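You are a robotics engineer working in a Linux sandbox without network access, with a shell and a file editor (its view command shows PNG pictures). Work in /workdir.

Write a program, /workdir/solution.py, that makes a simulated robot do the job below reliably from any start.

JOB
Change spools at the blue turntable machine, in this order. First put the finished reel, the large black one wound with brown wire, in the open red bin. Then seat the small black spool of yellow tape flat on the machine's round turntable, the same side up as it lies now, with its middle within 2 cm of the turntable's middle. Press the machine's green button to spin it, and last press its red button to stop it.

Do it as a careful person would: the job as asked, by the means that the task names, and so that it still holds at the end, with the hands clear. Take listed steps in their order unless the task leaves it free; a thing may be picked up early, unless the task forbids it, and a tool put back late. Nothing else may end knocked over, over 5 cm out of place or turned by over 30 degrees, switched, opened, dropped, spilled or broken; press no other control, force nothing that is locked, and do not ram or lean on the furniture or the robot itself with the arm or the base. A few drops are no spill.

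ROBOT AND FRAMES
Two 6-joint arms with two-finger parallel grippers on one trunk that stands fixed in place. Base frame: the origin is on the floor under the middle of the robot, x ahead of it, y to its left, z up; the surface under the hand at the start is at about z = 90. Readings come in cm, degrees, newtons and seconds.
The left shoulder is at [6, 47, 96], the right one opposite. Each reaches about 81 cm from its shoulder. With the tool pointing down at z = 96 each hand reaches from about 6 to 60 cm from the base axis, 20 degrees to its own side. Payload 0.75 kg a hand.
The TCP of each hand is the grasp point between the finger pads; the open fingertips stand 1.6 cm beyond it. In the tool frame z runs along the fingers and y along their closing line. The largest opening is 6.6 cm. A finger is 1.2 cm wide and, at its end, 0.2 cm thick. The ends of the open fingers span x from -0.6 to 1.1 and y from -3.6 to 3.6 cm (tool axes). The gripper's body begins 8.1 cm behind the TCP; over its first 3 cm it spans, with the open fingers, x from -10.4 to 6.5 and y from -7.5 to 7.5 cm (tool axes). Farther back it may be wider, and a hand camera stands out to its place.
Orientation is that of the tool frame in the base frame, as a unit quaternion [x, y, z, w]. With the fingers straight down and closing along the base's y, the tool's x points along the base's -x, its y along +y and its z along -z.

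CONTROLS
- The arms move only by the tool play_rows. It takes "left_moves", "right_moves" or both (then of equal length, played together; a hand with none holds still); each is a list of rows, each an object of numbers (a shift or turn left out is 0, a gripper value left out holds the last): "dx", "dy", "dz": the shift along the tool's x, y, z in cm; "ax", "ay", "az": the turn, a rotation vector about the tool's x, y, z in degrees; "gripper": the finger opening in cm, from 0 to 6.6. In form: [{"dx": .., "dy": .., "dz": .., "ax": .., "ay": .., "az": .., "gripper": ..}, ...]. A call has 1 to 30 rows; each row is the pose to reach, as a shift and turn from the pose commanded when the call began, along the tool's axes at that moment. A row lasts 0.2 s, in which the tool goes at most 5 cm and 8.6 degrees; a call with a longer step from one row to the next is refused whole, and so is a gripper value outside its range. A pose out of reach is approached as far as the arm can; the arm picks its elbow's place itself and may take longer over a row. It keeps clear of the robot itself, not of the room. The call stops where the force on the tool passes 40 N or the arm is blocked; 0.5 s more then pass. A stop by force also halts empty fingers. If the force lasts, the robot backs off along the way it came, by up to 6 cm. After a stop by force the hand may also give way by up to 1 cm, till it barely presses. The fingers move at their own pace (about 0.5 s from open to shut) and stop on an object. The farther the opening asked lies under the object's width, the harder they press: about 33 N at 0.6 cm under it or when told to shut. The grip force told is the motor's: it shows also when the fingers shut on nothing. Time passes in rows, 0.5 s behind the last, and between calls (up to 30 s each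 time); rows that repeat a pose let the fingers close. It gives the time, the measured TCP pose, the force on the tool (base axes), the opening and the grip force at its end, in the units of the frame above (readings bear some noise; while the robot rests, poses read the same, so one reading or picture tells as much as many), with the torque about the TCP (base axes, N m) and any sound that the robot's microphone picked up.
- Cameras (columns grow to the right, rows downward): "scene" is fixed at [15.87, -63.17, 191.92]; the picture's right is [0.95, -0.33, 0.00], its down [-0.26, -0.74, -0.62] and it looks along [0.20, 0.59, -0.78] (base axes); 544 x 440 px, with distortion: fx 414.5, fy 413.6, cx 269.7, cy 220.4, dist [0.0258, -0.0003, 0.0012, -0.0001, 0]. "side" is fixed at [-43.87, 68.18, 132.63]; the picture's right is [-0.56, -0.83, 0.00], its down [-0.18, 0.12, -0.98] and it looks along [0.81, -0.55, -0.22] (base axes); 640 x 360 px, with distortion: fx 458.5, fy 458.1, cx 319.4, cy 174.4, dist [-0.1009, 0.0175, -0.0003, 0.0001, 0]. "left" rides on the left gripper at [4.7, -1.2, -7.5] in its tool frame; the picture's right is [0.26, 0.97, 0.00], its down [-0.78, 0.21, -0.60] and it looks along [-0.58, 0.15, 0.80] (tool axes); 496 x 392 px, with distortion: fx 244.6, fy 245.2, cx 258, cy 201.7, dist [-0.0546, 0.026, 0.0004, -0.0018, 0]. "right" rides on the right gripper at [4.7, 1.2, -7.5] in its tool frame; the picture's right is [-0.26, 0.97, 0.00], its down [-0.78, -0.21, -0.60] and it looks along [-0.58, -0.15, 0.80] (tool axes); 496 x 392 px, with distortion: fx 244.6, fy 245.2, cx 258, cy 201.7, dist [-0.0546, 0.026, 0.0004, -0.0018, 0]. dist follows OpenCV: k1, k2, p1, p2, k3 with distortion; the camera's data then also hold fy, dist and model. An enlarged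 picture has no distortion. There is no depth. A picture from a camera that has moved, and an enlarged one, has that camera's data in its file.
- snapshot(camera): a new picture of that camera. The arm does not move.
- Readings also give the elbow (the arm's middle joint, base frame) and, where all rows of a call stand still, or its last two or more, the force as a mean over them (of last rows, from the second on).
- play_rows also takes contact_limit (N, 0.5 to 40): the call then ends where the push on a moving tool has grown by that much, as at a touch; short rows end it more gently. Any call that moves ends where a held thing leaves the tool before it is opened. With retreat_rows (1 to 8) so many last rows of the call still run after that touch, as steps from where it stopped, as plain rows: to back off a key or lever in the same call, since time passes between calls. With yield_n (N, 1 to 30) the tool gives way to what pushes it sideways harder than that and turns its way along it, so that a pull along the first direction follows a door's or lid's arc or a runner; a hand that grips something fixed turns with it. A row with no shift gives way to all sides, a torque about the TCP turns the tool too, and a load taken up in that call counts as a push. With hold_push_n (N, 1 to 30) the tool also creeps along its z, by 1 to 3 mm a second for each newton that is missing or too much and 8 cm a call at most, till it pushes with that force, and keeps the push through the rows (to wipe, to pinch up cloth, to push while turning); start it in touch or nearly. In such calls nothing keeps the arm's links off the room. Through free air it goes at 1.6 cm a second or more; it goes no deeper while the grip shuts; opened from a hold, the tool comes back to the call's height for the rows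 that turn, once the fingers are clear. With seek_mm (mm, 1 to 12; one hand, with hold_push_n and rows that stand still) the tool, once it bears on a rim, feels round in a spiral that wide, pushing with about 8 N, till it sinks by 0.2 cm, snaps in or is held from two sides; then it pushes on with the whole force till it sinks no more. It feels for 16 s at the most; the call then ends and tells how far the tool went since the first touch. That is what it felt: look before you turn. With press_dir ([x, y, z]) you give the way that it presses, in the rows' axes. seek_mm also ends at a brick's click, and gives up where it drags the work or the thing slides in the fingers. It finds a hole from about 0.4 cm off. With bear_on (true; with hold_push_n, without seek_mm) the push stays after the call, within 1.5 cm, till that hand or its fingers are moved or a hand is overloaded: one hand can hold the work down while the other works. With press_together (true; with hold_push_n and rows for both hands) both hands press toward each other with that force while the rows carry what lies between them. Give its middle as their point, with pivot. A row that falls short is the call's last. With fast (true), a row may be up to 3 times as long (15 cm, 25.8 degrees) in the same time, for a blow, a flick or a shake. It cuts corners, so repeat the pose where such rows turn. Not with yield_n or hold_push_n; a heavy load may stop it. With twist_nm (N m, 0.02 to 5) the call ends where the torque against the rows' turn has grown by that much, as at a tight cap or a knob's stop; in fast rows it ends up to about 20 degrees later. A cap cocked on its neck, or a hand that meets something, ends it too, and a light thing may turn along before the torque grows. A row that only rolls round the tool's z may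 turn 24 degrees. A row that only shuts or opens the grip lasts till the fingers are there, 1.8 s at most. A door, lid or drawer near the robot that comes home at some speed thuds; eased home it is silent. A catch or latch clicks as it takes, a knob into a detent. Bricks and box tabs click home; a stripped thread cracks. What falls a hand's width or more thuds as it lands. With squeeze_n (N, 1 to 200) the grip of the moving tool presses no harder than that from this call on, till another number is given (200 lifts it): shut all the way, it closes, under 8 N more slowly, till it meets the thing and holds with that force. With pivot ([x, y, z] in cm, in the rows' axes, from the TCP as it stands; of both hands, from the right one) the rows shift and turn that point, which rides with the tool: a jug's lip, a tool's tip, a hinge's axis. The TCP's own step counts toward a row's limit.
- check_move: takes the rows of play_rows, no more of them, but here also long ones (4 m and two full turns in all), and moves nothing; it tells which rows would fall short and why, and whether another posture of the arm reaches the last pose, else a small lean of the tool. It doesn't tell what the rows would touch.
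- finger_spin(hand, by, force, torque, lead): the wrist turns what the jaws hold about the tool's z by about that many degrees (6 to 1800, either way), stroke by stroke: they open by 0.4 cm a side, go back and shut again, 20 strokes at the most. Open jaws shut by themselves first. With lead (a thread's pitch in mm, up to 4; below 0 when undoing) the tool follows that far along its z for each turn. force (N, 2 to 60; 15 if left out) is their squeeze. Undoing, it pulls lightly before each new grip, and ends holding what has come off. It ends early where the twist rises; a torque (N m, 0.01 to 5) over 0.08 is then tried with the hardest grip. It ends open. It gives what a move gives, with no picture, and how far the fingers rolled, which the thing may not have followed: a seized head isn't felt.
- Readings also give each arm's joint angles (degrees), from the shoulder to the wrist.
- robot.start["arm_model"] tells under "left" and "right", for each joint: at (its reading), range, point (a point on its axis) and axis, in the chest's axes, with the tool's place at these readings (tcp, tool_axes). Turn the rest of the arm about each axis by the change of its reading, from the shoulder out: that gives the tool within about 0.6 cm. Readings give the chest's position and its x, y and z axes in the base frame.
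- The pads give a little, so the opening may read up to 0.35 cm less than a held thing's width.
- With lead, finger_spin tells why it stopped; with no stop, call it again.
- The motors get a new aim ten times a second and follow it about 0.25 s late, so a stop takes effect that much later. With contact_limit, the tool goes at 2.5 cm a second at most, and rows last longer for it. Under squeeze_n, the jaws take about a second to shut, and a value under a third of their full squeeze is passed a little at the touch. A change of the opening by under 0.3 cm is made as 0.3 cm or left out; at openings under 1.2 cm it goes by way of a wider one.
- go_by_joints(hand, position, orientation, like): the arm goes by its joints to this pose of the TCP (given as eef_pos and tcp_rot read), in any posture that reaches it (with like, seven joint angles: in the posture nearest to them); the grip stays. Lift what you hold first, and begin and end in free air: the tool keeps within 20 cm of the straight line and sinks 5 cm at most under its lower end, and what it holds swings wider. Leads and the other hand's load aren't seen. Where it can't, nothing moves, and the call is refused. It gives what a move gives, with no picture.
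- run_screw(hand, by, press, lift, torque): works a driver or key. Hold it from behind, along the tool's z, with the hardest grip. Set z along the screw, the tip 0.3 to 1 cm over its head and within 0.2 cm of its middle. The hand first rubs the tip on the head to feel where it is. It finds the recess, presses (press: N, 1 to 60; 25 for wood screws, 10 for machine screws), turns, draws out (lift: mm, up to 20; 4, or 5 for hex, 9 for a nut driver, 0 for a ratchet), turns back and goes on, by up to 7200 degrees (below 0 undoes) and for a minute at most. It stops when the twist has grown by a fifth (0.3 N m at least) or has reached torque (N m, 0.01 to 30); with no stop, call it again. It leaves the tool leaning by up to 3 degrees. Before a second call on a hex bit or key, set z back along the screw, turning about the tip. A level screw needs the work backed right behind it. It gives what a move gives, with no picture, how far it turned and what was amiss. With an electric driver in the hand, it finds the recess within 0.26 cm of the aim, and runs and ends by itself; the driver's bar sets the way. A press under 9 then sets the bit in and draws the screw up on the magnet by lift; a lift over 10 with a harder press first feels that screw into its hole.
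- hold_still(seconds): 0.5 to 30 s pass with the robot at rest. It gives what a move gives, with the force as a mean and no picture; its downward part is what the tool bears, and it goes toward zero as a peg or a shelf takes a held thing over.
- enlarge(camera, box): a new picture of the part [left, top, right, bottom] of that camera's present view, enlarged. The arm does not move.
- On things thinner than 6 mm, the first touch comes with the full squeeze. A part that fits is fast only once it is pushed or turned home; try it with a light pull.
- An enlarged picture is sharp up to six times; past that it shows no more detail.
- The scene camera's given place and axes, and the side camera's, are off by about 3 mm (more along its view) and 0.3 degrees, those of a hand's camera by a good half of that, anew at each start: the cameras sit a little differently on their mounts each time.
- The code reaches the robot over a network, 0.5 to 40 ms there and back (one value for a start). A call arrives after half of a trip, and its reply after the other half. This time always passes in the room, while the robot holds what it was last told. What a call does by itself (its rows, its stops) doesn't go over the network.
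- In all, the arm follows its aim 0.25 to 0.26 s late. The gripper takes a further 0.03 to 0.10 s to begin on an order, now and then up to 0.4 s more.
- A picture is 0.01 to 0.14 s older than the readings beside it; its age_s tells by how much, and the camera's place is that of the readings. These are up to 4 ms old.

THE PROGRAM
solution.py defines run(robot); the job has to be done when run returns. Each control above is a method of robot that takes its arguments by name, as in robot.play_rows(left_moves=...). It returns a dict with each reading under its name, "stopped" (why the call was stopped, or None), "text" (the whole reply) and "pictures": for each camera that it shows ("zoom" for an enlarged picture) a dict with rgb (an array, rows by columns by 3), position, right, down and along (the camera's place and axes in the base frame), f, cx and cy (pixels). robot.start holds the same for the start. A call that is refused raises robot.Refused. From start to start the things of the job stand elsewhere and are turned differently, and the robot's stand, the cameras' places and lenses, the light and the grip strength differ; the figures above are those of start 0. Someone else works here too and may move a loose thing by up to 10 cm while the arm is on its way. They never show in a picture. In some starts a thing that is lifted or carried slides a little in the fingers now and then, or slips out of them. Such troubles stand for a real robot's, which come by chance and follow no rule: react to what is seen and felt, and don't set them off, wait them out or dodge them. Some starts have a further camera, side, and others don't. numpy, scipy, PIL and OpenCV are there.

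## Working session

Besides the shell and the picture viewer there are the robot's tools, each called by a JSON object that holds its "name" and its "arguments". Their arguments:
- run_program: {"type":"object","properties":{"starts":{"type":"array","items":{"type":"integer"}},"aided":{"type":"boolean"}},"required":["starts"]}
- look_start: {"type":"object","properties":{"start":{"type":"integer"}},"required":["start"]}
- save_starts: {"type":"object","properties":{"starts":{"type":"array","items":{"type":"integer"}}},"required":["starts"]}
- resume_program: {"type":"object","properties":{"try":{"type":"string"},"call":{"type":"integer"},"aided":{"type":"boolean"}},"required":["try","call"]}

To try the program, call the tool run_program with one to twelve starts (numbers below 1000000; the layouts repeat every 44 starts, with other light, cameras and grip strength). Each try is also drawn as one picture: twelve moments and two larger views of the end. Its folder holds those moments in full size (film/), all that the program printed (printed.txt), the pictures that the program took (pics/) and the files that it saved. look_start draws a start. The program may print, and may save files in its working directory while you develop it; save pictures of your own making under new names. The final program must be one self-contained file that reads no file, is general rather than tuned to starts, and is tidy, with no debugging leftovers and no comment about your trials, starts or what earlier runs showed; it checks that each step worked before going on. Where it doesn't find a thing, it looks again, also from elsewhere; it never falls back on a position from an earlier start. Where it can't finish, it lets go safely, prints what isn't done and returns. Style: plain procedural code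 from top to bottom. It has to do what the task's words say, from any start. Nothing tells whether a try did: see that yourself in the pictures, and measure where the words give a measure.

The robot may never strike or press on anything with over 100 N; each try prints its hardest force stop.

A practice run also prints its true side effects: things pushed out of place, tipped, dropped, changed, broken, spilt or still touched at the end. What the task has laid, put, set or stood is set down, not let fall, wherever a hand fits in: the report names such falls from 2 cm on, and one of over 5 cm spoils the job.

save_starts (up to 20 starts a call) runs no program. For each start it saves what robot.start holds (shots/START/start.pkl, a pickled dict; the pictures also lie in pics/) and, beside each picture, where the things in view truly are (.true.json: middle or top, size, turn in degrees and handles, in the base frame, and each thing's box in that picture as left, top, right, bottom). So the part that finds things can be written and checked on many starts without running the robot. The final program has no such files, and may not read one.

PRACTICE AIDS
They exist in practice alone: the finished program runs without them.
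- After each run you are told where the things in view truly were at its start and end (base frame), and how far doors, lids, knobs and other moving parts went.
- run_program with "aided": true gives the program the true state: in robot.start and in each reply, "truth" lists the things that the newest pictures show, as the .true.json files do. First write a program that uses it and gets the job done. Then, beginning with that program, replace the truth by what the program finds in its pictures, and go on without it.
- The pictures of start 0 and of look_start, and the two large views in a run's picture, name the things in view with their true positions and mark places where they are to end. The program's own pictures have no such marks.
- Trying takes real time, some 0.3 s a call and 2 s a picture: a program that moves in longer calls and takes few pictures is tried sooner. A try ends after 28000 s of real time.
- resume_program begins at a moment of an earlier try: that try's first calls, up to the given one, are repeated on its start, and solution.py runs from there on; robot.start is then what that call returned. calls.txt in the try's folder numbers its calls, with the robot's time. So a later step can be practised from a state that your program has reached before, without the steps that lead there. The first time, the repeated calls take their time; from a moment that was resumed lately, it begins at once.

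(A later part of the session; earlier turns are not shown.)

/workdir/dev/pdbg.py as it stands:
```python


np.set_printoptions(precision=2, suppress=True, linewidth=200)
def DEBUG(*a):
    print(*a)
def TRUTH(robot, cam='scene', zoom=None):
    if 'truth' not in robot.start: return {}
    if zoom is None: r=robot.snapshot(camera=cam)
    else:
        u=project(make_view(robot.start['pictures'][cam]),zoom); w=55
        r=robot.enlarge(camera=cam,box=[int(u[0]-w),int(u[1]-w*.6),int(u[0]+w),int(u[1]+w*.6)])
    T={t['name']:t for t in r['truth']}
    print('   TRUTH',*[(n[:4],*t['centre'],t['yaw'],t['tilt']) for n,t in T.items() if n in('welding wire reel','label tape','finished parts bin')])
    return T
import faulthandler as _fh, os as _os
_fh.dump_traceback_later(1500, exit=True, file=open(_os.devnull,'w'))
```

```bash
cd /workdir; ls; ls dev; cat dev/build.sh; cat dev/p1_see.py
```

```text
__pycache__
dev
pics
runs
shots
solution.py
start0
v
build.sh
common.py
dbg.py
e1.py
e2.py
e3.py
e4.py
e5.py
e6.py
e7.py
e8.py
fitlag.py
lay.py
lib0.py
m1.py
m2.py
m3.py
m4.py
mock.py
mont.py
mp.py
ov.py
p1_see.py
p2_move.py
p3_plan.py
pdbg.py
stats.py
summ.py
t_balls.py
t_bin.py
t_col.py
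t_finger.py
t_spool.py
#!/bin/bash
cd /workdir; cat dev/p1_see.py dev/p2_move.py dev/p3_plan.py dev/pdbg.py "$@" > solution.py; python3 -m py_compile solution.py
import cv2
import numpy as np
from scipy.interpolate import interp1d
from scipy.ndimage import map_coordinates
from scipy.spatial.transform import Rotation

# ---------------------------------------------------------------- shapes (cm)
# A shape is a list of convex parts, each with the kind of its surface.
MARKED, PLAIN, HIDDEN = 1, 2, 3
UP = np.array([0.0, 0.0, 1.0])
LEVEL = Rotation.identity()
BENCH = 90.0


def unit(vectors):
    return vectors / (np.linalg.norm(vectors, axis=-1, keepdims=True) + 1e-9)


def bearing(vectors):
    return np.degrees(np.arctan2(vectors[..., 1], vectors[..., 0]))


def toward(headings):
    return np.stack([np.cos(np.radians(headings)), np.sin(np.radians(headings)), 0 * headings], -1)


def yawed(headings):
    return Rotation.from_rotvec(np.multiply.outer(headings, UP), degrees=True)


def choices(*ranges):
    """Every combination of the ranges' values, as one flat array for each range."""
    return [grid.ravel().astype(float) for grid in np.meshgrid(*ranges, indexing="ij")]


def disc(radius, low, high, corners=36):
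    turn = np.linspace(0, 2 * np.pi, corners, endpoint=False)
    return np.array([[radius * np.cos(a), radius * np.sin(a), z] for z in (low, high) for a in turn])


def block(xs, ys, zs):
    return np.array([[x, y, z] for x in xs for y in ys for z in zs], float)


def spool(radius, height, wound, winding):
    """A spool about its middle, with the mouth of its hub toward z."""
    half = height / 2
    parts = [(disc(radius, -half, 0.25 - half), MARKED), (disc(wound, 0.25 - half, half - 0.25), PLAIN),
             (disc(radius, half - 0.25, half), MARKED)]
    return dict(colour="black", parts=parts, size=(radius, half), winding=winding, hull=disc(radius, -half, half, 12))


def open_bin():
    """The bin about its middle, with x from its low front, which bears a label, to its back."""
    side = [(-8.5, -3.75), (-8.5, -0.35), (-5.1, 3.75), (8.5, 3.75), (8.5, -3.75)]
    walls = [np.array([[x, way * y, z] for x, z in side for y in (4.95, 5.25)]) for way in (1, -1)]
    plates = [block(xs, (-5.25, 5.25), (-3.75, top)) for xs, top in (((-8.5, 8.5), -3.45), ((8.2, 8.5), 3.75),
                                                                     ((-8.5, -8.2), -0.35))]
    label = block((-8.51, -8.5), (-4.8, 4.8), (-3.65, -0.55))
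    return dict(colour="red", parts=[(part, MARKED) for part in walls + plates] + [(label, HIDDEN)],
                size=(8.5, 5.25, 3.75), hull=np.vstack(walls))


SHAPES = {"reel": spool(4.96, 6.0, 4.42, "brown"), "tape": spool(3.16, 2.8, 2.83, "yellow"), "bin": open_bin()}

# The machine about the middle of its turntable's plate, with its buttons toward -x.
PLATE, DECK = 101.7, 100.0
MACHINE = [(block((-27.5, 27.5), (-25, 25), (-10.7, DECK - PLATE)), MARKED), (disc(21.3, -0.6, 0.6), PLAIN),
           (block((-27.7, -27.6), (-25, 25), (-11.7, -2.2)), HIDDEN)]
BUTTONS = {"green": np.array([-29.3, -13.6, -6.7]), "red": np.array([-29.3, -18.4, -6.7])}

# One finger in the tool frame, y counted from its gripping edge: sections from the tip upward.
FINGER = [(1.6, (-0.15, 0.84), (0.0, 0.2)), (-2.0, (-1.4, 1.56), (0.32, 1.75)),
          (-4.3, (-2.2, 2.8), (0.5, 2.7)), (-5.3, (-2.2, 2.8), (0.4, 2.8)), (-6.6, (-1.8, 1.7), (0.5, 2.8))]


def finger_parts(opening, sections=FINGER):
    rings = [block(xs, ys, [z]) + [0, opening / 2, 0] for z, xs, ys in sections]
    return [(np.vstack(pair) * [1, side, 1], MARKED) for side in (1, -1) for pair in zip(rings, rings[1:])]


# ---------------------------------------------------------------- pictures
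def make_view(picture):
    """A picture as an undistorted pinhole view."""
    rgb = np.ascontiguousarray(picture["rgb"])
    f, cx, cy = picture["f"], picture["cx"], picture["cy"]
    if picture.get("dist") is not None:
        given = np.array([[f, 0, cx], [0, picture.get("fy", f), cy], [0, 0, 1]])
        wanted = np.array([[f, 0, cx], [0, f, cy], [0, 0, 1]])
        maps = cv2.initUndistortRectifyMap(given, np.array(picture["dist"], float), None, wanted,
                                           rgb.shape[1::-1], cv2.CV_32FC1)
        rgb = cv2.remap(rgb, *maps, cv2.INTER_CUBIC, borderMode=cv2.BORDER_REPLICATE)
    axes = Rotation.from_matrix([picture["right"], picture["down"], picture["along"]]).as_matrix()
    return dict(rgb=cv2.GaussianBlur(rgb.astype(np.float32), (0, 0), 0.7), eye=np.array(picture["position"], float),
                axes=axes, f=f, centre=np.array([cx, cy]), hidden=np.zeros(rgb.shape[:2], np.uint8))


def project(view, points):
    local = (np.asarray(points, float) - view["eye"]) @ view["axes"].T
    return view["centre"] + view["f"] * local[..., :2] / np.maximum(local[..., 2:], 0.3)


def rays(view, pixels):
    flat = (np.asarray(pixels, float) - view["centre"]) / view["f"]
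    along = np.concatenate([flat, np.ones_like(flat[..., :1])], -1) @ view["axes"]
    return along / np.linalg.norm(along, axis=-1, keepdims=True)


def on_plane(view, pixels, height):
    along = rays(view, pixels)
    return view["eye"] + along * (height - view["eye"][2]) / np.minimum(along[..., 2:], -1e-3)


def sample(image, pixels, order=1, outside=0):
    return map_coordinates(image, [pixels[..., 1], pixels[..., 0]], order=order, cval=outside)


def fill_hull(canvas, pixels, value):
    hull = cv2.convexHull(np.clip(pixels, -2e4, 2e4).astype(np.float32), returnPoints=False)[:, 0]
    cv2.fillConvexPoly(canvas, np.round(np.clip(pixels[hull], -2e4, 2e4) * 16).astype(np.int32), value, shift=4)
    return hull


def ramp(value, low, high):
    return np.clip((value - low) / (high - low), 0, 1)


def colour(view, name):
    """How well each pixel has that colour, from 0 to 1."""
    if name not in view:
        r, g, b = np.moveaxis(view["rgb"], 2, 0)
        most, least = view["rgb"].max(2), view["rgb"].min(2)
        if name == "black":
            fit = ramp(most, 95, 70) * ramp(most - least - 0.15 * most, 18, 8)
        elif name == "red":
            fit = ramp((r - g) / (r + g + 10), 0.3, 0.45) * ramp((g - b) / (r + 10), 0.22, 0.14)
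        elif name == "blue":
            fit = ramp((b - r) / (b + r + 10), 0.1, 0.2)
        elif name == "green":
            fit = ramp((g - np.maximum(r, b)) / (g + 10), 0.1, 0.2)
        elif name == "yellow":
            fit = ramp((g - b) / (r + 10), 0.36, 0.46) * ramp(g / (r + 1), 0.6, 0.68)
        else:
            fit = ramp((r - b) / (r + 10), 0.12, 0.22) * ramp(g / (r + 1), 0.86, 0.78) * ramp(g / (r + 1), 0.35, 0.45)
        view[name] = fit.astype(np.float32)
    return view[name]


# ---------------------------------------------------------------- fitting a shape's outline
def draw_shape(view, parts, pos, rot):
    """The kind of surface at each pixel, and the parts' outlines as closed chains of their corners."""
    canvas = np.zeros_like(view["hidden"])
    chains = []
    eye = rot.inv().apply(view["eye"] - pos)
    for corners, kind in sorted(parts, key=lambda part: -np.linalg.norm(part[0].mean(0) - eye)):
        chains.append(corners[fill_hull(canvas, project(view, pos + rot.apply(corners)), kind)])
    canvas[view["hidden"] > 0] = HIDDEN
    return canvas, chains


def outline(view, parts, pos, rot):
    """Points of the shape on the visible border of its marked surfaces, with outward normals in the picture."""
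    canvas, chains = draw_shape(view, parts, pos, rot)
    points, normals = [], []
    for chain in chains:
        pixels = project(view, pos + rot.apply(chain))
        steps = np.roll(pixels, -1, 0) - pixels
        lengths = np.linalg.norm(steps, axis=1) + 1e-9
        ends = np.cumsum(lengths)
        places = np.arange(0, ends[-1] - 1e-6, np.clip(ends[-1] / 100, 1.5, max(6, ends[-1] / 600)))
        side = np.searchsorted(ends, places, side="right")
        share = (1 - (ends[side] - places) / lengths[side])[:, None]
        points.append(chain[side] * (1 - share) + np.roll(chain, -1, 0)[side] * share)
        normals.append(steps[side][:, ::-1] * [1, -1] / lengths[side, None])
    points, normals = np.vstack(points), np.vstack(normals)
    pixels = project(view, pos + rot.apply(points))
    behind, ahead = (sample(canvas, pixels + way * normals, 0, HIDDEN) for way in (-1.6, 1.6))
    keep = ((behind == MARKED) != (ahead == MARKED)) & (behind != HIDDEN) & (ahead != HIDDEN)
    return points[keep], (normals * np.where(behind == MARKED, 1, -1)[:, None])[keep]


def find_edges(view, name, pixels, normals, reach):
    """For each pixel, how far along its normal the colour ends, and whether such an edge is there."""
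    steps = np.arange(-reach - 3, reach + 3.1, 0.5)
    lines = pixels[:, None] + steps[:, None] * normals[:, None]
    shade = np.stack([sample(view["rgb"][..., k], lines) for k in range(3)], -1)
    match = sample(colour(view, name), lines)
    seen = sample(view["hidden"], lines, 0, 1) == 0
    slope = np.linalg.norm(shade[:, 7:-5] - shade[:, 5:-7], axis=2)
    drop = np.maximum(match[:, :-12], match[:, 2:-10]) - np.minimum(match[:, 12:], match[:, 10:-2])
    score = np.minimum(slope, 12 + 0.3 * slope) * (drop > 0.4) * seen[:, :-12] * seen[:, 12:]
    score[:, 1:-1] *= (slope[:, 1:-1] >= slope[:, 2:]) & (slope[:, 1:-1] >= slope[:, :-2])
    best = 1 + np.argmax((score / (1 + (steps[6:-6] / reach) ** 2))[:, 1:-1], 1)
    rows = np.arange(len(best))
    before, peak, after = (slope[rows, best + k] for k in (-1, 0, 1))
    fine = 0.25 * (after - before) / np.maximum(2 * peak - before - after, 1e-3)
    return steps[6:-6][best] + np.clip(fine, -0.5, 0.5), score[rows, best] > 4


def fit_shape(view, parts, name, pos, rot, shift_sd, turn_sd, reaches, pivot=(0, 0, 0)):
    """Moves a shape till its outline lies on the picture's edges.

    The spreads (cm, degrees; base axes) tell how far the guess may be off. Gives the pose and
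    the share of the visible outline that found its edge.
    """
    spread = np.r_[np.broadcast_to(shift_sd, 3), np.radians(np.broadcast_to(turn_sd, 3))] + 1e-6
    hinge = pos + rot.apply(pivot)
    move = np.zeros(6)

    def posed(move):
        turn = Rotation.from_rotvec(move[3:])
        return hinge + move[:3] + turn.apply(pos - hinge), turn * rot

    def pixels_at(move, points):
        at, turned = posed(move)
        return project(view, at + turned.apply(points))

    support = 0.0
    for reach in reaches:
        points, normals = outline(view, parts, *posed(move))
        if len(points) < 15:
            return pos, rot, 0.0
        pixels = pixels_at(move, points)
        offsets, found = find_edges(view, name, pixels, normals, reach)
        edges = pixels + offsets[:, None] * normals
        slopes = np.stack([((pixels_at(move + 1e-3 * nudge, points) - pixels) * normals).sum(1) * 1e3
                           for nudge in np.eye(6)], 1)
        for width in np.geomspace(reach, max(reach / 4, 1.0), 4):
            gaps = ((edges - pixels_at(move, points)) * normals).sum(1)
            weighted = slopes.T * found / (1 + (gaps / width) ** 2) ** 2 * min(1, 40 / len(gaps)) / (0.6 * width) ** 2
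            move += np.linalg.solve(weighted @ slopes + np.diag(spread ** -2.0), weighted @ gaps - move / spread ** 2)
        gaps = ((edges - pixels_at(move, points)) * normals).sum(1)
        support = float(np.mean(found & (np.abs(gaps) < 1.5 + 0.01 * np.ptp(pixels, axis=0).max())))
    return (*posed(move), support)
```

```bash
cd /workdir; cat dev/p2_move.py; cat dev/p3_plan.py; cat dev/pdbg.py
```

```text
# ---------------------------------------------------------------- the arms
UPPER_ARM, FOREARM, HAND = 30.59, 30.0, 20.0
QUARTER = Rotation.from_euler("y", 90, degrees=True)
# Command minus reading of each joint at rest (degrees), after turning down and after turning up.
FIRST_LAG = [[-0.3, -1.8, -0.2, -0.3, -0.6, -0.4], [0.3, -0.1, 0.8, 0.3, 0.0, 0.4]]
SMALLEST_TURN = np.array([0.06, 0.1, 0.15, 0.4, 0.3, 0.5])


def tool_turn(heading, tilt=0.0, roll=0.0):
    """Fingers down, leaned by tilt to point toward the heading, then rolled about their own axis."""
    angles = np.stack(np.broadcast_arrays(heading, 180.0 - np.asarray(tilt), roll), -1)
    return Rotation.from_euler("ZYZ", angles, degrees=True)


def joints_for(arm, pos, rot):
    """Waist, shoulder, elbow and wrist angles for a pose, and the wrist's distance from the shoulder."""
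    wrist = pos - rot.apply([0, 0, HAND]) - arm["shoulder"]
    stretch = np.linalg.norm(wrist, axis=-1)
    span = np.clip(stretch, 1, UPPER_ARM + FOREARM - 0.01)
    waist, rise = np.arctan2(wrist[..., 1], wrist[..., 0]), np.arcsin(wrist[..., 2] / stretch)
    upper = rise + np.arccos((UPPER_ARM ** 2 + span ** 2 - FOREARM ** 2) / (2 * UPPER_ARM * span))
    fore = rise - np.arccos((FOREARM ** 2 + span ** 2 - UPPER_ARM ** 2) / (2 * FOREARM * span))
    in_hand = Rotation.from_euler("ZY", np.stack([waist, -fore], -1)).inv() * rot * QUARTER.inv()
    angles = np.concatenate([np.stack([waist, np.pi / 2 - upper, upper - fore], -1), in_hand.as_euler("XYX")], -1)
    return np.degrees(angles), stretch


def links_for(arm, joints):
    """Elbow, wrist, TCP and the tool's turn at these joint angles."""
    waist, lean, bend = np.moveaxis(np.radians(joints[..., :3]), -1, 0)

    def link(length, slope):
        return length * np.stack([np.sin(slope) * np.cos(waist), np.sin(slope) * np.sin(waist), np.cos(slope)], -1)

    elbow = arm["shoulder"] + link(UPPER_ARM, lean)
    wrist = elbow + link(FOREARM, lean + bend)
    rot = (Rotation.from_euler("ZY", np.stack([waist, lean + bend - np.pi / 2], -1))
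           * Rotation.from_euler("XYX", joints[..., 3:], degrees=True) * QUARTER)
    return elbow, wrist, wrist + rot.apply([0, 0, HAND]), rot


def take_readings(arm, reply):
    side = arm["side"]
    arm["pos"], arm["read_rot"] = np.array(reply[side + "_eef_pos"]), Rotation.from_quat(reply[side + "_tcp_rot"])
    arm["opening"] = reply[side + "_gripper_width"]
    arm["joints"] = joints_for(arm, arm["pos"], arm["read_rot"])[0]


def make_arm(robot, side):
    start = robot.start
    shoulder = np.array(start["chest position"]) + np.array(start["arm_model"][side]["point"][1])
    arm = dict(robot=robot, side=side, shoulder=shoulder, lag=np.array(FIRST_LAG), lean=LEVEL, mount=np.zeros(3))
    take_readings(arm, start)
    arm["aim"] = arm["pos"], arm["read_rot"]
    return arm


def true_rot(arm):
    """The tool's turn as read, put right by what the hand's camera has shown."""
    return arm["lean"] * arm["read_rot"]


def send_rows(arm, poses, grip=None, **options):
    """Plays commanded poses, in as many calls as they need. Gives why it stopped, or None."""
    chain = [arm["aim"]]
    for pos, rot in poses:
        last_pos, last_rot = chain[-1]
        turn = (last_rot.inv() * rot).as_rotvec()
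        count = int(max(np.linalg.norm(pos - last_pos) / 4.5, np.degrees(np.linalg.norm(turn)) / 8)) + 1
        chain += [(last_pos + (pos - last_pos) * k / count, last_rot * Rotation.from_rotvec(turn * k / count))
                  for k in range(1, count + 1)]
    chain = chain[1:]
    while chain:
        from_pos, from_rot = arm["aim"]
        rows = []
        for pos, rot in chain[:30]:
            turn = (from_rot.inv() * rot).as_rotvec(degrees=True)
            if rows and np.linalg.norm(turn) > 120:
                break
            rows.append(dict(zip(("dx", "dy", "dz", "ax", "ay", "az"),
                                 np.r_[from_rot.inv().apply(pos - from_pos), turn].tolist())))
            if grip is not None:
                rows[-1]["gripper"] = float(grip)
        reply = arm["robot"].play_rows(**{arm["side"] + "_moves": rows}, **options)
        take_readings(arm, reply)
        arm["reply"] = reply
        if reply["stopped"]:
            arm["aim"] = arm["pos"], arm["read_rot"]
            return reply["stopped"]
        arm["aim"], chain = chain[len(rows) - 1], chain[len(rows):]
    return None


def follow(arm, path, grip=None, free=True, **options):
    """Runs through joint angles, leading each joint by the lag that friction and weight give it.

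    After a move through free air the lags are learnt anew from where the joints came to rest.
    """
    before = last = arm["joints"]
    lead = joints_for(arm, *arm["aim"])[0] - before
    way = np.full(6, -1)
    poses = []
    for joints in path:
        turning = np.abs(joints - last) > SMALLEST_TURN
        way = np.where(turning, joints > last, way)
        lead = np.where(turning, arm["lag"][way, np.arange(6)], lead)
        last = np.where(turning, joints, last)
        poses.append(links_for(arm, joints + lead)[2:])
    stopped = send_rows(arm, poses, grip, **options)
    if free and not stopped:
        lag = np.clip(joints_for(arm, *arm["aim"])[0] - arm["joints"], -4, 4)
        for k in np.flatnonzero(way >= 0):
            arm["lag"][way[k], k] += 0.6 * (lag[k] - arm["lag"][way[k], k])
    return stopped


def line(arm, pos, rot, step):
    """Joint angles along the straight way from the present pose."""
    turn = (arm["read_rot"].inv() * arm["lean"].inv() * rot).as_rotvec()
    count = int(max(np.linalg.norm(pos - arm["pos"]) / step, np.degrees(np.linalg.norm(turn)) / (2.5 * step))) + 1
    shares = np.arange(1, count + 1)[:, None] / count
    return joints_for(arm, arm["pos"] + shares * (pos - arm["pos"]),
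                      arm["read_rot"] * Rotation.from_rotvec(shares * turn))[0]


def move(arm, pos, rot, step=2.0, within=None, tries=4, grip=None, **options):
    """Goes straight to a pose; with within (cm) it corrects till it is that near. Tells whether it got there."""
    for _ in range(tries):
        stopped = follow(arm, line(arm, pos, rot, step), grip, **options)
        miss = np.abs((pos - arm["pos"]) * [1, 1, 0.6]).max()
        DEBUG("  move", arm["side"], pos, "err", arm["pos"] - pos, (true_rot(arm) * rot.inv()).as_rotvec(degrees=True).round(1), arm["reply"][arm["side"] + "_ft_force"], "%.1f" % joints_for(arm, pos, rot)[1], (stopped or "")[:70])
        if not stopped and (within is None or miss < within):
            return True
    return False


def set_grip(arm, opening, **options):
    send_rows(arm, [arm["aim"]] * 3, opening, **options)
    DEBUG("  grip", opening, arm["opening"], arm["reply"][arm["side"] + "_finger_force"], arm["reply"]["stopped"])
    return arm["opening"]


def hand_view(arm, picture=None):
    """A view from the hand's camera, put where it truly is, with the fingers masked."""
    view = make_view(picture or arm["robot"].snapshot(camera=arm["side"])["pictures"][arm["side"]])
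    view["eye"] = arm["pos"] + arm["lean"].apply(view["eye"] - arm["pos"] - arm["read_rot"].apply(arm["mount"]))
    view["axes"] = view["axes"] @ arm["lean"].as_matrix().T
    for corners, _ in finger_parts(arm["opening"]):
        fill_hull(view["hidden"], project(view, arm["pos"] + true_rot(arm).apply(corners)), 1)
    view["hidden"] = cv2.dilate(view["hidden"], np.ones((7, 7), np.uint8))
    return view


def check_mount(arm, picture=None):
    """Measures how the camera sits on the hand, from the fingertips in its picture."""
    view = hand_view(arm, picture)
    view["hidden"][:] = 0
    for corners, _ in finger_parts(arm["opening"], FINGER[1:]):
        fill_hull(view["hidden"], project(view, arm["pos"] + true_rot(arm).apply(corners)), 1)
    pos, _, support = fit_shape(view, finger_parts(arm["opening"], FINGER[:2]), "black", arm["pos"], true_rot(arm),
                                0.2, 0, (12, 8, 4, 3))
    DEBUG("mount", arm["side"], true_rot(arm).inv().apply(pos - arm["pos"]), support)
    if support > 0.7:
        arm["mount"] = arm["mount"] + true_rot(arm).inv().apply(pos - arm["pos"])
    return support > 0.7


# ---------------------------------------------------------------- keeping clear
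# Balls (x, y, z, radius) that hold a finger, counted from its gripping edge, and the rest of the hand.
FINGER_BALLS = np.array([[0.35, 0.1, 1.15, 0.55], [0.25, 0.45, -0.1, 0.95], [0.1, 1.0, -2.2, 1.55],
                         [0.3, 1.5, -4.8, 2.3], [0.0, 1.5, -7.2, 1.8]])
HAND_BALLS = np.array([[0, y, -9.5, 1.9] for y in (-6, -3, 0, 3, 6)]
                      + [[4.9, y, -7.9, 1.5] for y in (-1.2, 1.2)]
                      + [[-4.5, 0, -12, 3.0], [-8, 0, -11, 3.0], [0, 0, -12, 3.5], [0, 0, -16, 3.5]])
JOINT_RANGE = np.array([[-150, 150], [-95, 68], [10, 168], [-170, 170], [12, 122], [-170, 170]])
FULL_STRETCH = 58.5


def carried(pos, rot, points):
    """Points given in the frames of many poses, in the base frame."""
    return pos[..., None, :] + np.einsum("...ij,nj->...ni", rot.as_matrix(), points)


def arm_balls(arm, joints, opening, load=()):
    """Middles and radii of balls that hold the arm and the points of its load."""
    fingers = FINGER_BALLS + [0, opening / 2, 0, 0]
    balls = np.vstack([fingers, fingers * [1, -1, 1, 1], HAND_BALLS] + [np.r_[point, 0.2] for point in load])
    elbow, wrist, pos, rot = links_for(arm, joints)
    links = [a + (b - a) * share for a, b in ((wrist, elbow), (elbow, arm["shoulder"])) for share in np.arange(0, 1, 0.2)]
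    return (np.concatenate([carried(pos, rot, balls[:, :3]), np.stack(links, -2)], -2),
            np.r_[balls[:, 3], np.full(len(links), 4.5)])


def solids(world, *without):
    """What stands on the bench, as boxes and drums: middle, turn and half sizes."""
    found = [(*world[name], SHAPES[name]["size"]) for name in SHAPES if name in world and name not in without]
    if "machine" in world:
        pos, rot = world["machine"]
        back_of_bench = (pos + rot.apply([30, -90, 0]), rot, (20, 60, 11))
        found += [(pos + rot.apply([-0.9, 0, -6.7]), rot, (28.4, 25, 5)), (pos - UP, rot, (21.3, 1.9)), back_of_bench]
    return found


def gap_to(points, obstacles):
    gap = points[..., 2] - BENCH
    for pos, rot, size in obstacles:
        local = np.abs((points - pos) @ rot.as_matrix())
        if len(size) == 2:
            local = np.stack([np.hypot(local[..., 0], local[..., 1]), local[..., 2]], -1)
        beyond = local - size
        gap = np.minimum(gap, np.linalg.norm(np.maximum(beyond, 0), axis=-1) + np.minimum(beyond.max(-1), 0))
    return gap


def clearance(arm, joints, opening, obstacles, load=()):
    middles, radii = arm_balls(arm, joints, opening, load)
    return (gap_to(middles, obstacles) - radii).min(-1)


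def awkwardness(arm, pos, rot, opening, obstacles, load=(), margin=2.0):
    """A cost for each pose: under 5 while it is well in reach and clear of things, over 10 when it is not."""
    joints, stretch = joints_for(arm, pos, rot)
    room = np.minimum(joints - JOINT_RANGE[:, 0], JOINT_RANGE[:, 1] - joints).min(-1)
    gap = clearance(arm, joints, opening, obstacles, load)
    return (3 * ramp(stretch, 50, FULL_STRETCH) ** 2 + 10 * np.maximum(stretch - FULL_STRETCH, 0)
            + 2 * ramp(room, 20, 0) ** 2 + 2 * np.maximum(-room, 0)
            + 3 * ramp(gap, margin, 0) ** 2 + 20 * np.maximum(-gap, 0))


def lifted(arm, joints, height, inward):
    """The joints with the hand raised to at least that height and drawn in toward the shoulder."""
    _, wrist, pos, rot = links_for(arm, joints)
    wrist = wrist - arm["shoulder"]
    rise = np.maximum(height - pos[2], 0)
    out = np.linalg.norm(wrist[:2])
    limit = np.sqrt(np.maximum(56 ** 2 - (wrist[2] + rise) ** 2, 1))
    drawn_in = out - np.minimum(np.maximum(out - inward, min(out, 16)), np.where(rise > 0, limit, out))
    return joints_for(arm, pos + np.outer(rise, UP) - np.outer(drawn_in, unit(wrist * [1, 1, 0])), rot)[0]


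def travel(arm, world, pos, rot, grip=None, step=4.0):
    """Goes to a pose by the shortest way that keeps the arm and its load clear. Tells whether it got there."""
    for _ in range(3):
        first, last = arm["joints"], joints_for(arm, pos, arm["lean"].inv() * rot)[0]
        heights, out_first, out_last = choices(BENCH + np.array([0, 6, 10, 14, 18, 22, 27, 33]), *[(0, 7, 15, 25)] * 2)
        stops = np.stack(np.broadcast_arrays(first, lifted(arm, first, heights, out_first),
                                             lifted(arm, last, heights, out_last), last), 1)
        ways = interp1d([0, 1, 4, 5], stops, axis=1)(np.linspace(0, 5, 41))
        joints = ways.reshape(-1, 6)
        name, load = arm.get("holds"), ()
        if name:
            load = arm["load"][0] + arm["load"][1].apply(SHAPES[name]["hull"])
        opening = max(arm["opening"], grip or 0)
        gap = clearance(arm, joints, opening, solids(world, name), load).reshape(len(ways), -1)
        places = links_for(arm, joints)[2].reshape(len(ways), -1, 3)
        run = np.c_[np.zeros(len(ways)), np.cumsum(np.linalg.norm(np.diff(places, axis=1), axis=2), 1)]
        wanted = np.minimum(3.0, np.minimum(gap[:, :1] + 0.3 * run, gap[:, -1:] + 0.3 * (run[:, -1:] - run)))
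        short = np.maximum(wanted - gap, 0).max(1)
        best = np.argmin(run[:, -1] + 40 * short)
        DEBUG("  travel", arm["side"], pos, "h", heights[best], out_first[best], out_last[best], "short %.1f gap %.1f" % (short[best], gap[best].min()), last.round(0))
        if short[best] > 2.5:
            return False
        path = []
        for a, b in zip(stops[best], stops[best, 1:]):
            length = np.linalg.norm(links_for(arm, a)[2] - links_for(arm, b)[2])
            path += list(np.linspace(a, b, int(max(length, np.abs(b - a).max() / 1.8) / step) + 2)[1:])
        stopped = follow(arm, path, grip)
        if not stopped:
            return True
        DEBUG("  stopped", stopped[:100])
    return False


def lower_to_touch(arm, expected):
    """Lowers the hand till it, or what it holds, meets something about that far down. Gives how far it sank."""
    start, rot = arm["pos"], true_rot(arm)
    follow(arm, line(arm, start - 0.7 * UP, rot, 0.35), free=False)
    for depth, step in ((expected - 1.5, 0.5), (expected + 2, 0.25), (expected + 2, 0.25)):
        if start[2] - arm["pos"][2] < min(depth - 0.5, expected - 0.6):
            stopped = follow(arm, line(arm, start - depth * UP, rot, step), free=False, contact_limit=8)
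            DEBUG("  lower", depth, arm["pos"] - start, arm["reply"][arm["side"] + "_ft_force"], (stopped or "")[:90])
    return start[2] - arm["pos"][2]


np.set_printoptions(precision=2, suppress=True, linewidth=200)
def DEBUG(*a):
    print(*a)
def TRUTH(robot, cam='scene', zoom=None):
    if 'truth' not in robot.start: return {}
    if zoom is None: r=robot.snapshot(camera=cam)
    else:
        u=project(make_view(robot.start['pictures'][cam]),zoom); w=55
        r=robot.enlarge(camera=cam,box=[int(u[0]-w),int(u[1]-w*.6),int(u[0]+w),int(u[1]+w*.6)])
    T={t['name']:t for t in r['truth']}
    print('   TRUTH',*[(n[:4],*t['centre'],t['yaw'],t['tilt']) for n,t in T.items() if n in('welding wire reel','label tape','finished parts bin')])
    return T
import faulthandler as _fh, os as _os
_fh.dump_traceback_later(1500, exit=True, file=open(_os.devnull,'w'))
```

```bash
cd /workdir; cat dev/e7.py; cat dev/common.py; cat dev/dbg.py; cat dev/mp.py; cat dev/lay.py; cat dev/mock.py
```

```text
def measure(arm,world,name,wide=True,flat=True):
    v=hand_view(arm); p0,r0=world[name]
    p,rot,sup=fit_shape(v,SHAPES[name]['parts'],'black',p0,r0,1.0,[3,3,0 if flat else 6],[30,20,10,5,3] if wide else [10,5,3])
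    ax=rot.apply(UP); want=UP if flat else unit(ax*[1,1,0]); fix=Rotation.from_rotvec(np.cross(ax,want))
    arm['lean']=fix*arm['lean']; p=arm['pos']+fix.apply(p-arm['pos']); world[name]=p,fix*rot
    print('  seen',p,round(bearing(want)),'lean',arm['lean'].as_rotvec(degrees=True),round(sup,2))
def wall_pose(reel,heading,tilt,side):
    rot=tool_turn(heading[0],tilt,heading[1])
    tip=reel+np.multiply.outer(1.6+0.014*tilt,UP)+(0.02*tilt-0.08)*toward(np.array(heading[0]))
    return tip-rot.apply([0.35,side*2.9,1.6]),rot
def tipping(arm,side,yaw,spot,shares):
    """tool poses"""
    c0=arm['pos']+true_rot(arm).apply(arm['load'][0]); outer=unit(true_rot(arm).apply([0,-side,0])*[1,1,0])
    yaw,s=[a.ravel() for a in np.broadcast_arrays(yaw[:,None],shares)]; th=np.radians(84)*s
    turn=yawed(yaw*s)*Rotation.from_rotvec(np.outer(th,np.cross(outer,UP)))
    c=c0+(np.repeat(spot,len(shares),0)-c0)*s[:,None]; c[:,2]=BENCH+2+5*np.sin(th)+3*np.cos(th)
    rot=turn*true_rot(arm)
    return c-rot.apply(arm['load'][0]),rot
def run(robot):
    arm=make_arm(robot,'right'); check_mount(arm,robot.start['pictures']['right'])
    T=TRUTH(robot); g=lambda n:np.array(T[n]['centre'])
    world=dict(reel=(g('welding wire reel'),LEVEL),tape=(g('label tape'),LEVEL),bin=(g('finished parts bin'),yawed(T['finished parts bin']['yaw']+90)),machine=(np.array(T['wheel balancer table top']['top']),LEVEL))
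    d=world['reel'][0]-arm['shoulder']; hd=bearing(d); D=np.linalg.norm(d[:2]); tilt=0 if D<49 else 20 if D<57 else 35 if D<66 else 45; side=1
    def target(back):
        p,R=wall_pose(world['reel'][0],(hd,0),tilt,side); return p-R.apply([0,0,back]),R
    travel(arm,world,*target(7),grip=5.6); measure(arm,world,'reel')
    move(arm,*target(2.6),within=0.15); measure(arm,world,'reel',False)
    move(arm,*target(2.4),within=0.12,step=.5)
    move(arm,*target(0),step=0.5,free=False); R=true_rot(arm)
    set_grip(arm,0); p0=arm['pos']
    move(arm,p0+[0,0,2],R,step=1); world['reel']=world['reel'][0]+arm['pos']-p0,LEVEL
    def held():
        p,rot,sup=fit_shape(hand_view(arm),SHAPES['reel']['parts'],'black',*world['reel'],1.0,[3,3,3],[20,10,5,3])
        arm['load']=true_rot(arm).inv().apply(p-arm['pos']),true_rot(arm).inv()*rot; arm['holds']='reel'; print('held',arm['load'][0],arm['load'][1].apply(UP),sup)
    held()
    m=world['machine'][0]
    x,y,yaw=choices(m[0]+np.arange(-24,0,4),np.arange(-50,m[1]-30,4),np.arange(-180,181,20))
    spot=np.c_[x,y,0*x]; sh=np.linspace(0.1,1,10)
    pos,rot=tipping(arm,side,yaw,spot,sh); load=arm['load'][0]+arm['load'][1].apply(SHAPES['reel']['hull'])
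    cost=awkwardness(arm,pos,rot,4,solids(world,'reel'),load).reshape(len(x),-1)
    J=joints_for(arm,pos,rot)[0].reshape(len(x),-1,6); jump=np.abs(np.diff(J,axis=1)).max((1,2))
    far=np.linalg.norm(spot[:,:2]-arm['shoulder'][:2],axis=1)
    room=gap_to(spot+[0,0,150],[(p*[1,1,0]+[0,0,150],r,s) for p,r,s in solids(world,'reel')])
    total=cost.max(1)+jump/15+5*ramp(far,46,56)+5*ramp(room,14,6)+0.05*np.linalg.norm((spot-world['reel'][0])[:,:2],axis=1)
    b=np.argmin(total); print('stand',spot[b],yaw[b],cost[b],jump[b],total[b],J[b].round(0))
    pos,rot=tipping(arm,side,yaw[b:b+1],spot[b:b+1],np.linspace(0,1,25)[1:])
    print(follow(arm,joints_for(arm,pos,arm['lean'].inv()*rot)[0]),arm['opening']); R=rot[-1]; P=pos[-1]
    world['reel']=arm['pos']+true_rot(arm).apply(arm['load'][0]),true_rot(arm)*arm['load'][1]; print('think',world['reel'][0]); held(); TRUTH(robot,'side',world['reel'][0])
    print(lower_to_touch(arm,2)); TRUTH(robot,'side',world['reel'][0])
    follow(arm,line(arm,arm['pos']-R.apply([0,0,0.5]),R,0.2),6.6,free=False); TRUTH(robot,'side',world['reel'][0]); arm['holds']=None
    ax=unit(world['reel'][1].apply(UP)*[1,1,0]); world['reel']=spot[b]+[0,0,95]+0.5*ax,yawed(bearing(ax))*QUARTER
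    move(arm,arm['pos']-R.apply([0,0,4]),R,step=0.7); TRUTH(robot,'side',world['reel'][0]); L=arm['lean']; measure(arm,world,'reel',True,False); arm['lean']=L
    # face grasp
    def face(back,h,tilt=0):
        c,r=world['reel']; R=tool_turn(bearing(r.apply(UP))+h,tilt,0); return c-R.apply([0.35,0,4.4+back]),R
    h=min((90,-90),key=lambda h:awkwardness(arm,*face(7,h),6.6,solids(world)))
    travel(arm,world,*face(7,h),grip=6.6); TRUTH(robot); measure(arm,world,'reel',True,False)
    move(arm,*face(3.2,h),within=0.15); measure(arm,world,'reel',False,False)
    move(arm,*face(2.8,h),within=0.1,step=.5); measure(arm,world,'reel',False,False)
    move(arm,*face(0,h),step=0.5,free=False); TRUTH(robot,'side',world['reel'][0]); R=true_rot(arm)
    set_grip(arm,0); p0=arm['pos']
    move(arm,p0+[0,0,2],R,step=1); world['reel']=world['reel'][0]+arm['pos']-p0,world['reel'][1]; held()
    bp,br=world['bin']; bh=bearing(br.apply([1,0,0]))
    H,tl,ln=choices([bh,bh+180],[-30,-15,0,15,30],[-20,-10,0,10,20]); RR=yawed(H)*Rotation.from_euler('x',ln[:,None],degrees=True)*tool_turn(0*H,tl)
    c=awkwardness(arm,bp+[0,0,10]-RR.apply(arm['load'][0]),RR,6,solids(world,'reel'))+abs(tl)/30+abs(ln)/10; b=np.argmin(c); R=RR[int(b)]; print('bin',H[b],tl[b],ln[b],c[b])
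    travel(arm,world,bp+[0,0,10.5]-R.apply(arm['load'][0]),R); TRUTH(robot); robot.snapshot(camera='right')
    print(lower_to_touch(arm,8.9)); TRUTH(robot,'side',bp)
    set_grip(arm,6.6); arm['holds']=None; move(arm,arm['pos']+[0,0,7],R,step=1); TRUTH(robot,'side',bp); robot.snapshot(camera='right')
for _f in ('p1_see','p2_move','p3_plan','dbg'): exec(open(f'/workdir/dev/{_f}.py').read())
sys.path.insert(0,'/workdir/dev'); from lay import truth
DEBUG=lambda *a:None
class Fake: pass
def true_world(s):
    T=truth(s); g=lambda n:np.array(T[n]['centre'])
    return dict(reel=(g('welding wire reel'),LEVEL),tape=(g('label tape'),LEVEL),bin=(g('finished parts bin'),yawed(T['finished parts bin']['yaw']+90)),machine=(np.array(T['wheel balancer table top']['top']),LEVEL))
def fake(s):
    r=Fake(); r.start=pickle.load(open(f'/workdir/shots/{s}/start.pkl','rb')); return r
def masked(r,cam):
    v=make_view(r.start['pictures'][cam])
    for side in ('left','right'):
        a=make_arm(r,side)
        if side==cam: return hand_view(a,r.start['pictures'][cam])
    for side in ('left','right'):
        a=make_arm(r,side); c,rad=arm_balls(a,a['joints'],6.6)
        for p,q in zip(c,rad):
            u=project(v,p); cv2.circle(v['hidden'],(int(u[0]),int(u[1])),int(1.1*q*v['f']/max(5,(p-v['eye'])@v['axes'][2])),1,-1)
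    return v
import json,pickle,glob,sys,os
def loadpic(p):
    c=json.load(open(p+'.json')); c['rgb']=cv2.imread(p+'.png')[:,:,::-1].copy(); return c
def show(view,shapes,crop=None,size=480,label=''):
    im=(255*np.clip(view['rgb'][:,:,::-1]/255.,0,1)**0.7).astype(np.uint8)
    pts=[project(view,pos+rot.apply(outline(view,parts,pos,rot)[0])) if len(outline(view,parts,pos,rot)[0]) else np.zeros((0,2)) for parts,pos,rot in shapes]
    allp=np.vstack(pts) if pts else np.zeros((0,2))
    H,W=im.shape[:2]
    if crop and len(allp): c=(allp.min(0)+allp.max(0))/2; s=np.ptp(allp,axis=0).max()*crop
    else: c=np.array([W/2,H/2]); s=max(W,H)
    k=size/s; M=np.array([[k,0,size/2-k*c[0]],[0,k,size/2-k*c[1]]])
    im=im.copy(); im[view['hidden']>0]=im[view['hidden']>0]//2+np.array([60,0,60],np.uint8)
    im=cv2.warpAffine(im,M,(size,size),flags=cv2.INTER_CUBIC)
    for u in allp:
        u=k*(u-c)+size/2; cv2.circle(im,(int(round(u[0])),int(round(u[1]))),1,(0,255,0),-1)
    cv2.putText(im,label,(3,14),0,0.45,(0,255,255),1)
    return im
def grid(ims,nc,path):
    ims=list(ims)
    while len(ims)%nc: ims.append(ims[0]*0)
    cv2.imwrite(path,np.vstack([np.hstack(ims[i:i+nc]) for i in range(0,len(ims),nc)]))
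np.set_printoptions(precision=2,suppress=True,linewidth=200)
import sys,numpy as np,cv2
# montage: out ncols scale files...
out=sys.argv[1]; nc=int(sys.argv[2]); sc=float(sys.argv[3]); fs=sys.argv[4:]
ims=[cv2.imread(f) for f in fs]
ims=[cv2.resize(i,None,fx=sc,fy=sc,interpolation=cv2.INTER_AREA if sc<1 else cv2.INTER_CUBIC) for i in ims]
H=max(i.shape[0] for i in ims); W=max(i.shape[1] for i in ims)
o=np.zeros((H*((len(ims)+nc-1)//nc),W*nc,3),np.uint8)
for k,(i,f) in enumerate(zip(ims,fs)):
    cv2.putText(i,f.split('/')[-1][:-4],(3,14),0,0.5,(0,255,255),1)
    o[k//nc*H:k//nc*H+i.shape[0],k%nc*W:k%nc*W+i.shape[1]]=i
cv2.imwrite(out,o)
import pickle, json, glob, os, numpy as np
def truth(s):
    T={}
    for f in glob.glob(f'shots/{s}/pics/*.true.json'):
        for t in json.load(open(f))['things']: T[t['name']]=t
    return T
if __name__=='__main__':
    d=pickle.load(open('shots/0/start.pkl','rb')); print(d['arm_model']['right']['range'])
    for s in range(32):
        T=truth(s); g=lambda n:np.array(T[n].get('centre',T[n].get('top')))[:2] if n in T else np.full(2,np.nan)
        r,b,t,m=g('welding wire reel'),g('finished parts bin'),g('label tape'),g('wheel balancer table top')
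        R,L=np.array([6,-47]),np.array([6,47]); n=np.linalg.norm
        by=T['finished parts bin']['yaw']+90 if 'finished parts bin' in T else np.nan
        rel=(by-np.degrees(np.arctan2(*(b-R)[::-1]))+180)%360-180
        print(f"{s:2d} m{m} reel{r} dR {n(r-R):4.1f} dL {n(r-L):4.1f} | bin{b} d {n(b-R):4.1f} rel {rel:4.0f} | tape{t} dL {n(t-L):4.1f} dR {n(t-R):4.1f} | tt {n(m-L):4.1f} rb {n(r-b):4.1f} rt {n(r-t):4.1f}".replace('. ',' '))
import pickle,sys,time,os
exec(open('/workdir/solution.py').read())
class Mock:
    class Refused(Exception): pass
    def __init__(s,n):
        s.start=pickle.load(open(f'/workdir/shots/{n}/start.pkl','rb')); s.r={k:v for k,v in s.start.items() if k!='pictures'}; s.n=0
    def play_rows(s,left_moves=None,right_moves=None,**k):
        s.n+=1
        for side,rows in (('left',left_moves),('right',right_moves)):
            if not rows: continue
            assert 1<=len(rows)<=30
            p=np.array(s.r[side+'_eef_pos']); R=Rotation.from_quat(s.r[side+'_tcp_rot']); w=rows[-1]
            s.r[side+'_eef_pos']=list(p+R.apply([w['dx'],w['dy'],w['dz']])); s.r[side+'_tcp_rot']=list((R*Rotation.from_rotvec([w['ax'],w['ay'],w['az']],degrees=True)).as_quat())
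            if 'gripper' in w: s.r[side+'_gripper_width']=w['gripper']
        return dict(s.r,stopped=None)
os.chdir('/tmp'); t=time.time(); m=Mock(int(sys.argv[1])); run(m); print('calls',m.n,'secs',round(time.time()-t,1))
```

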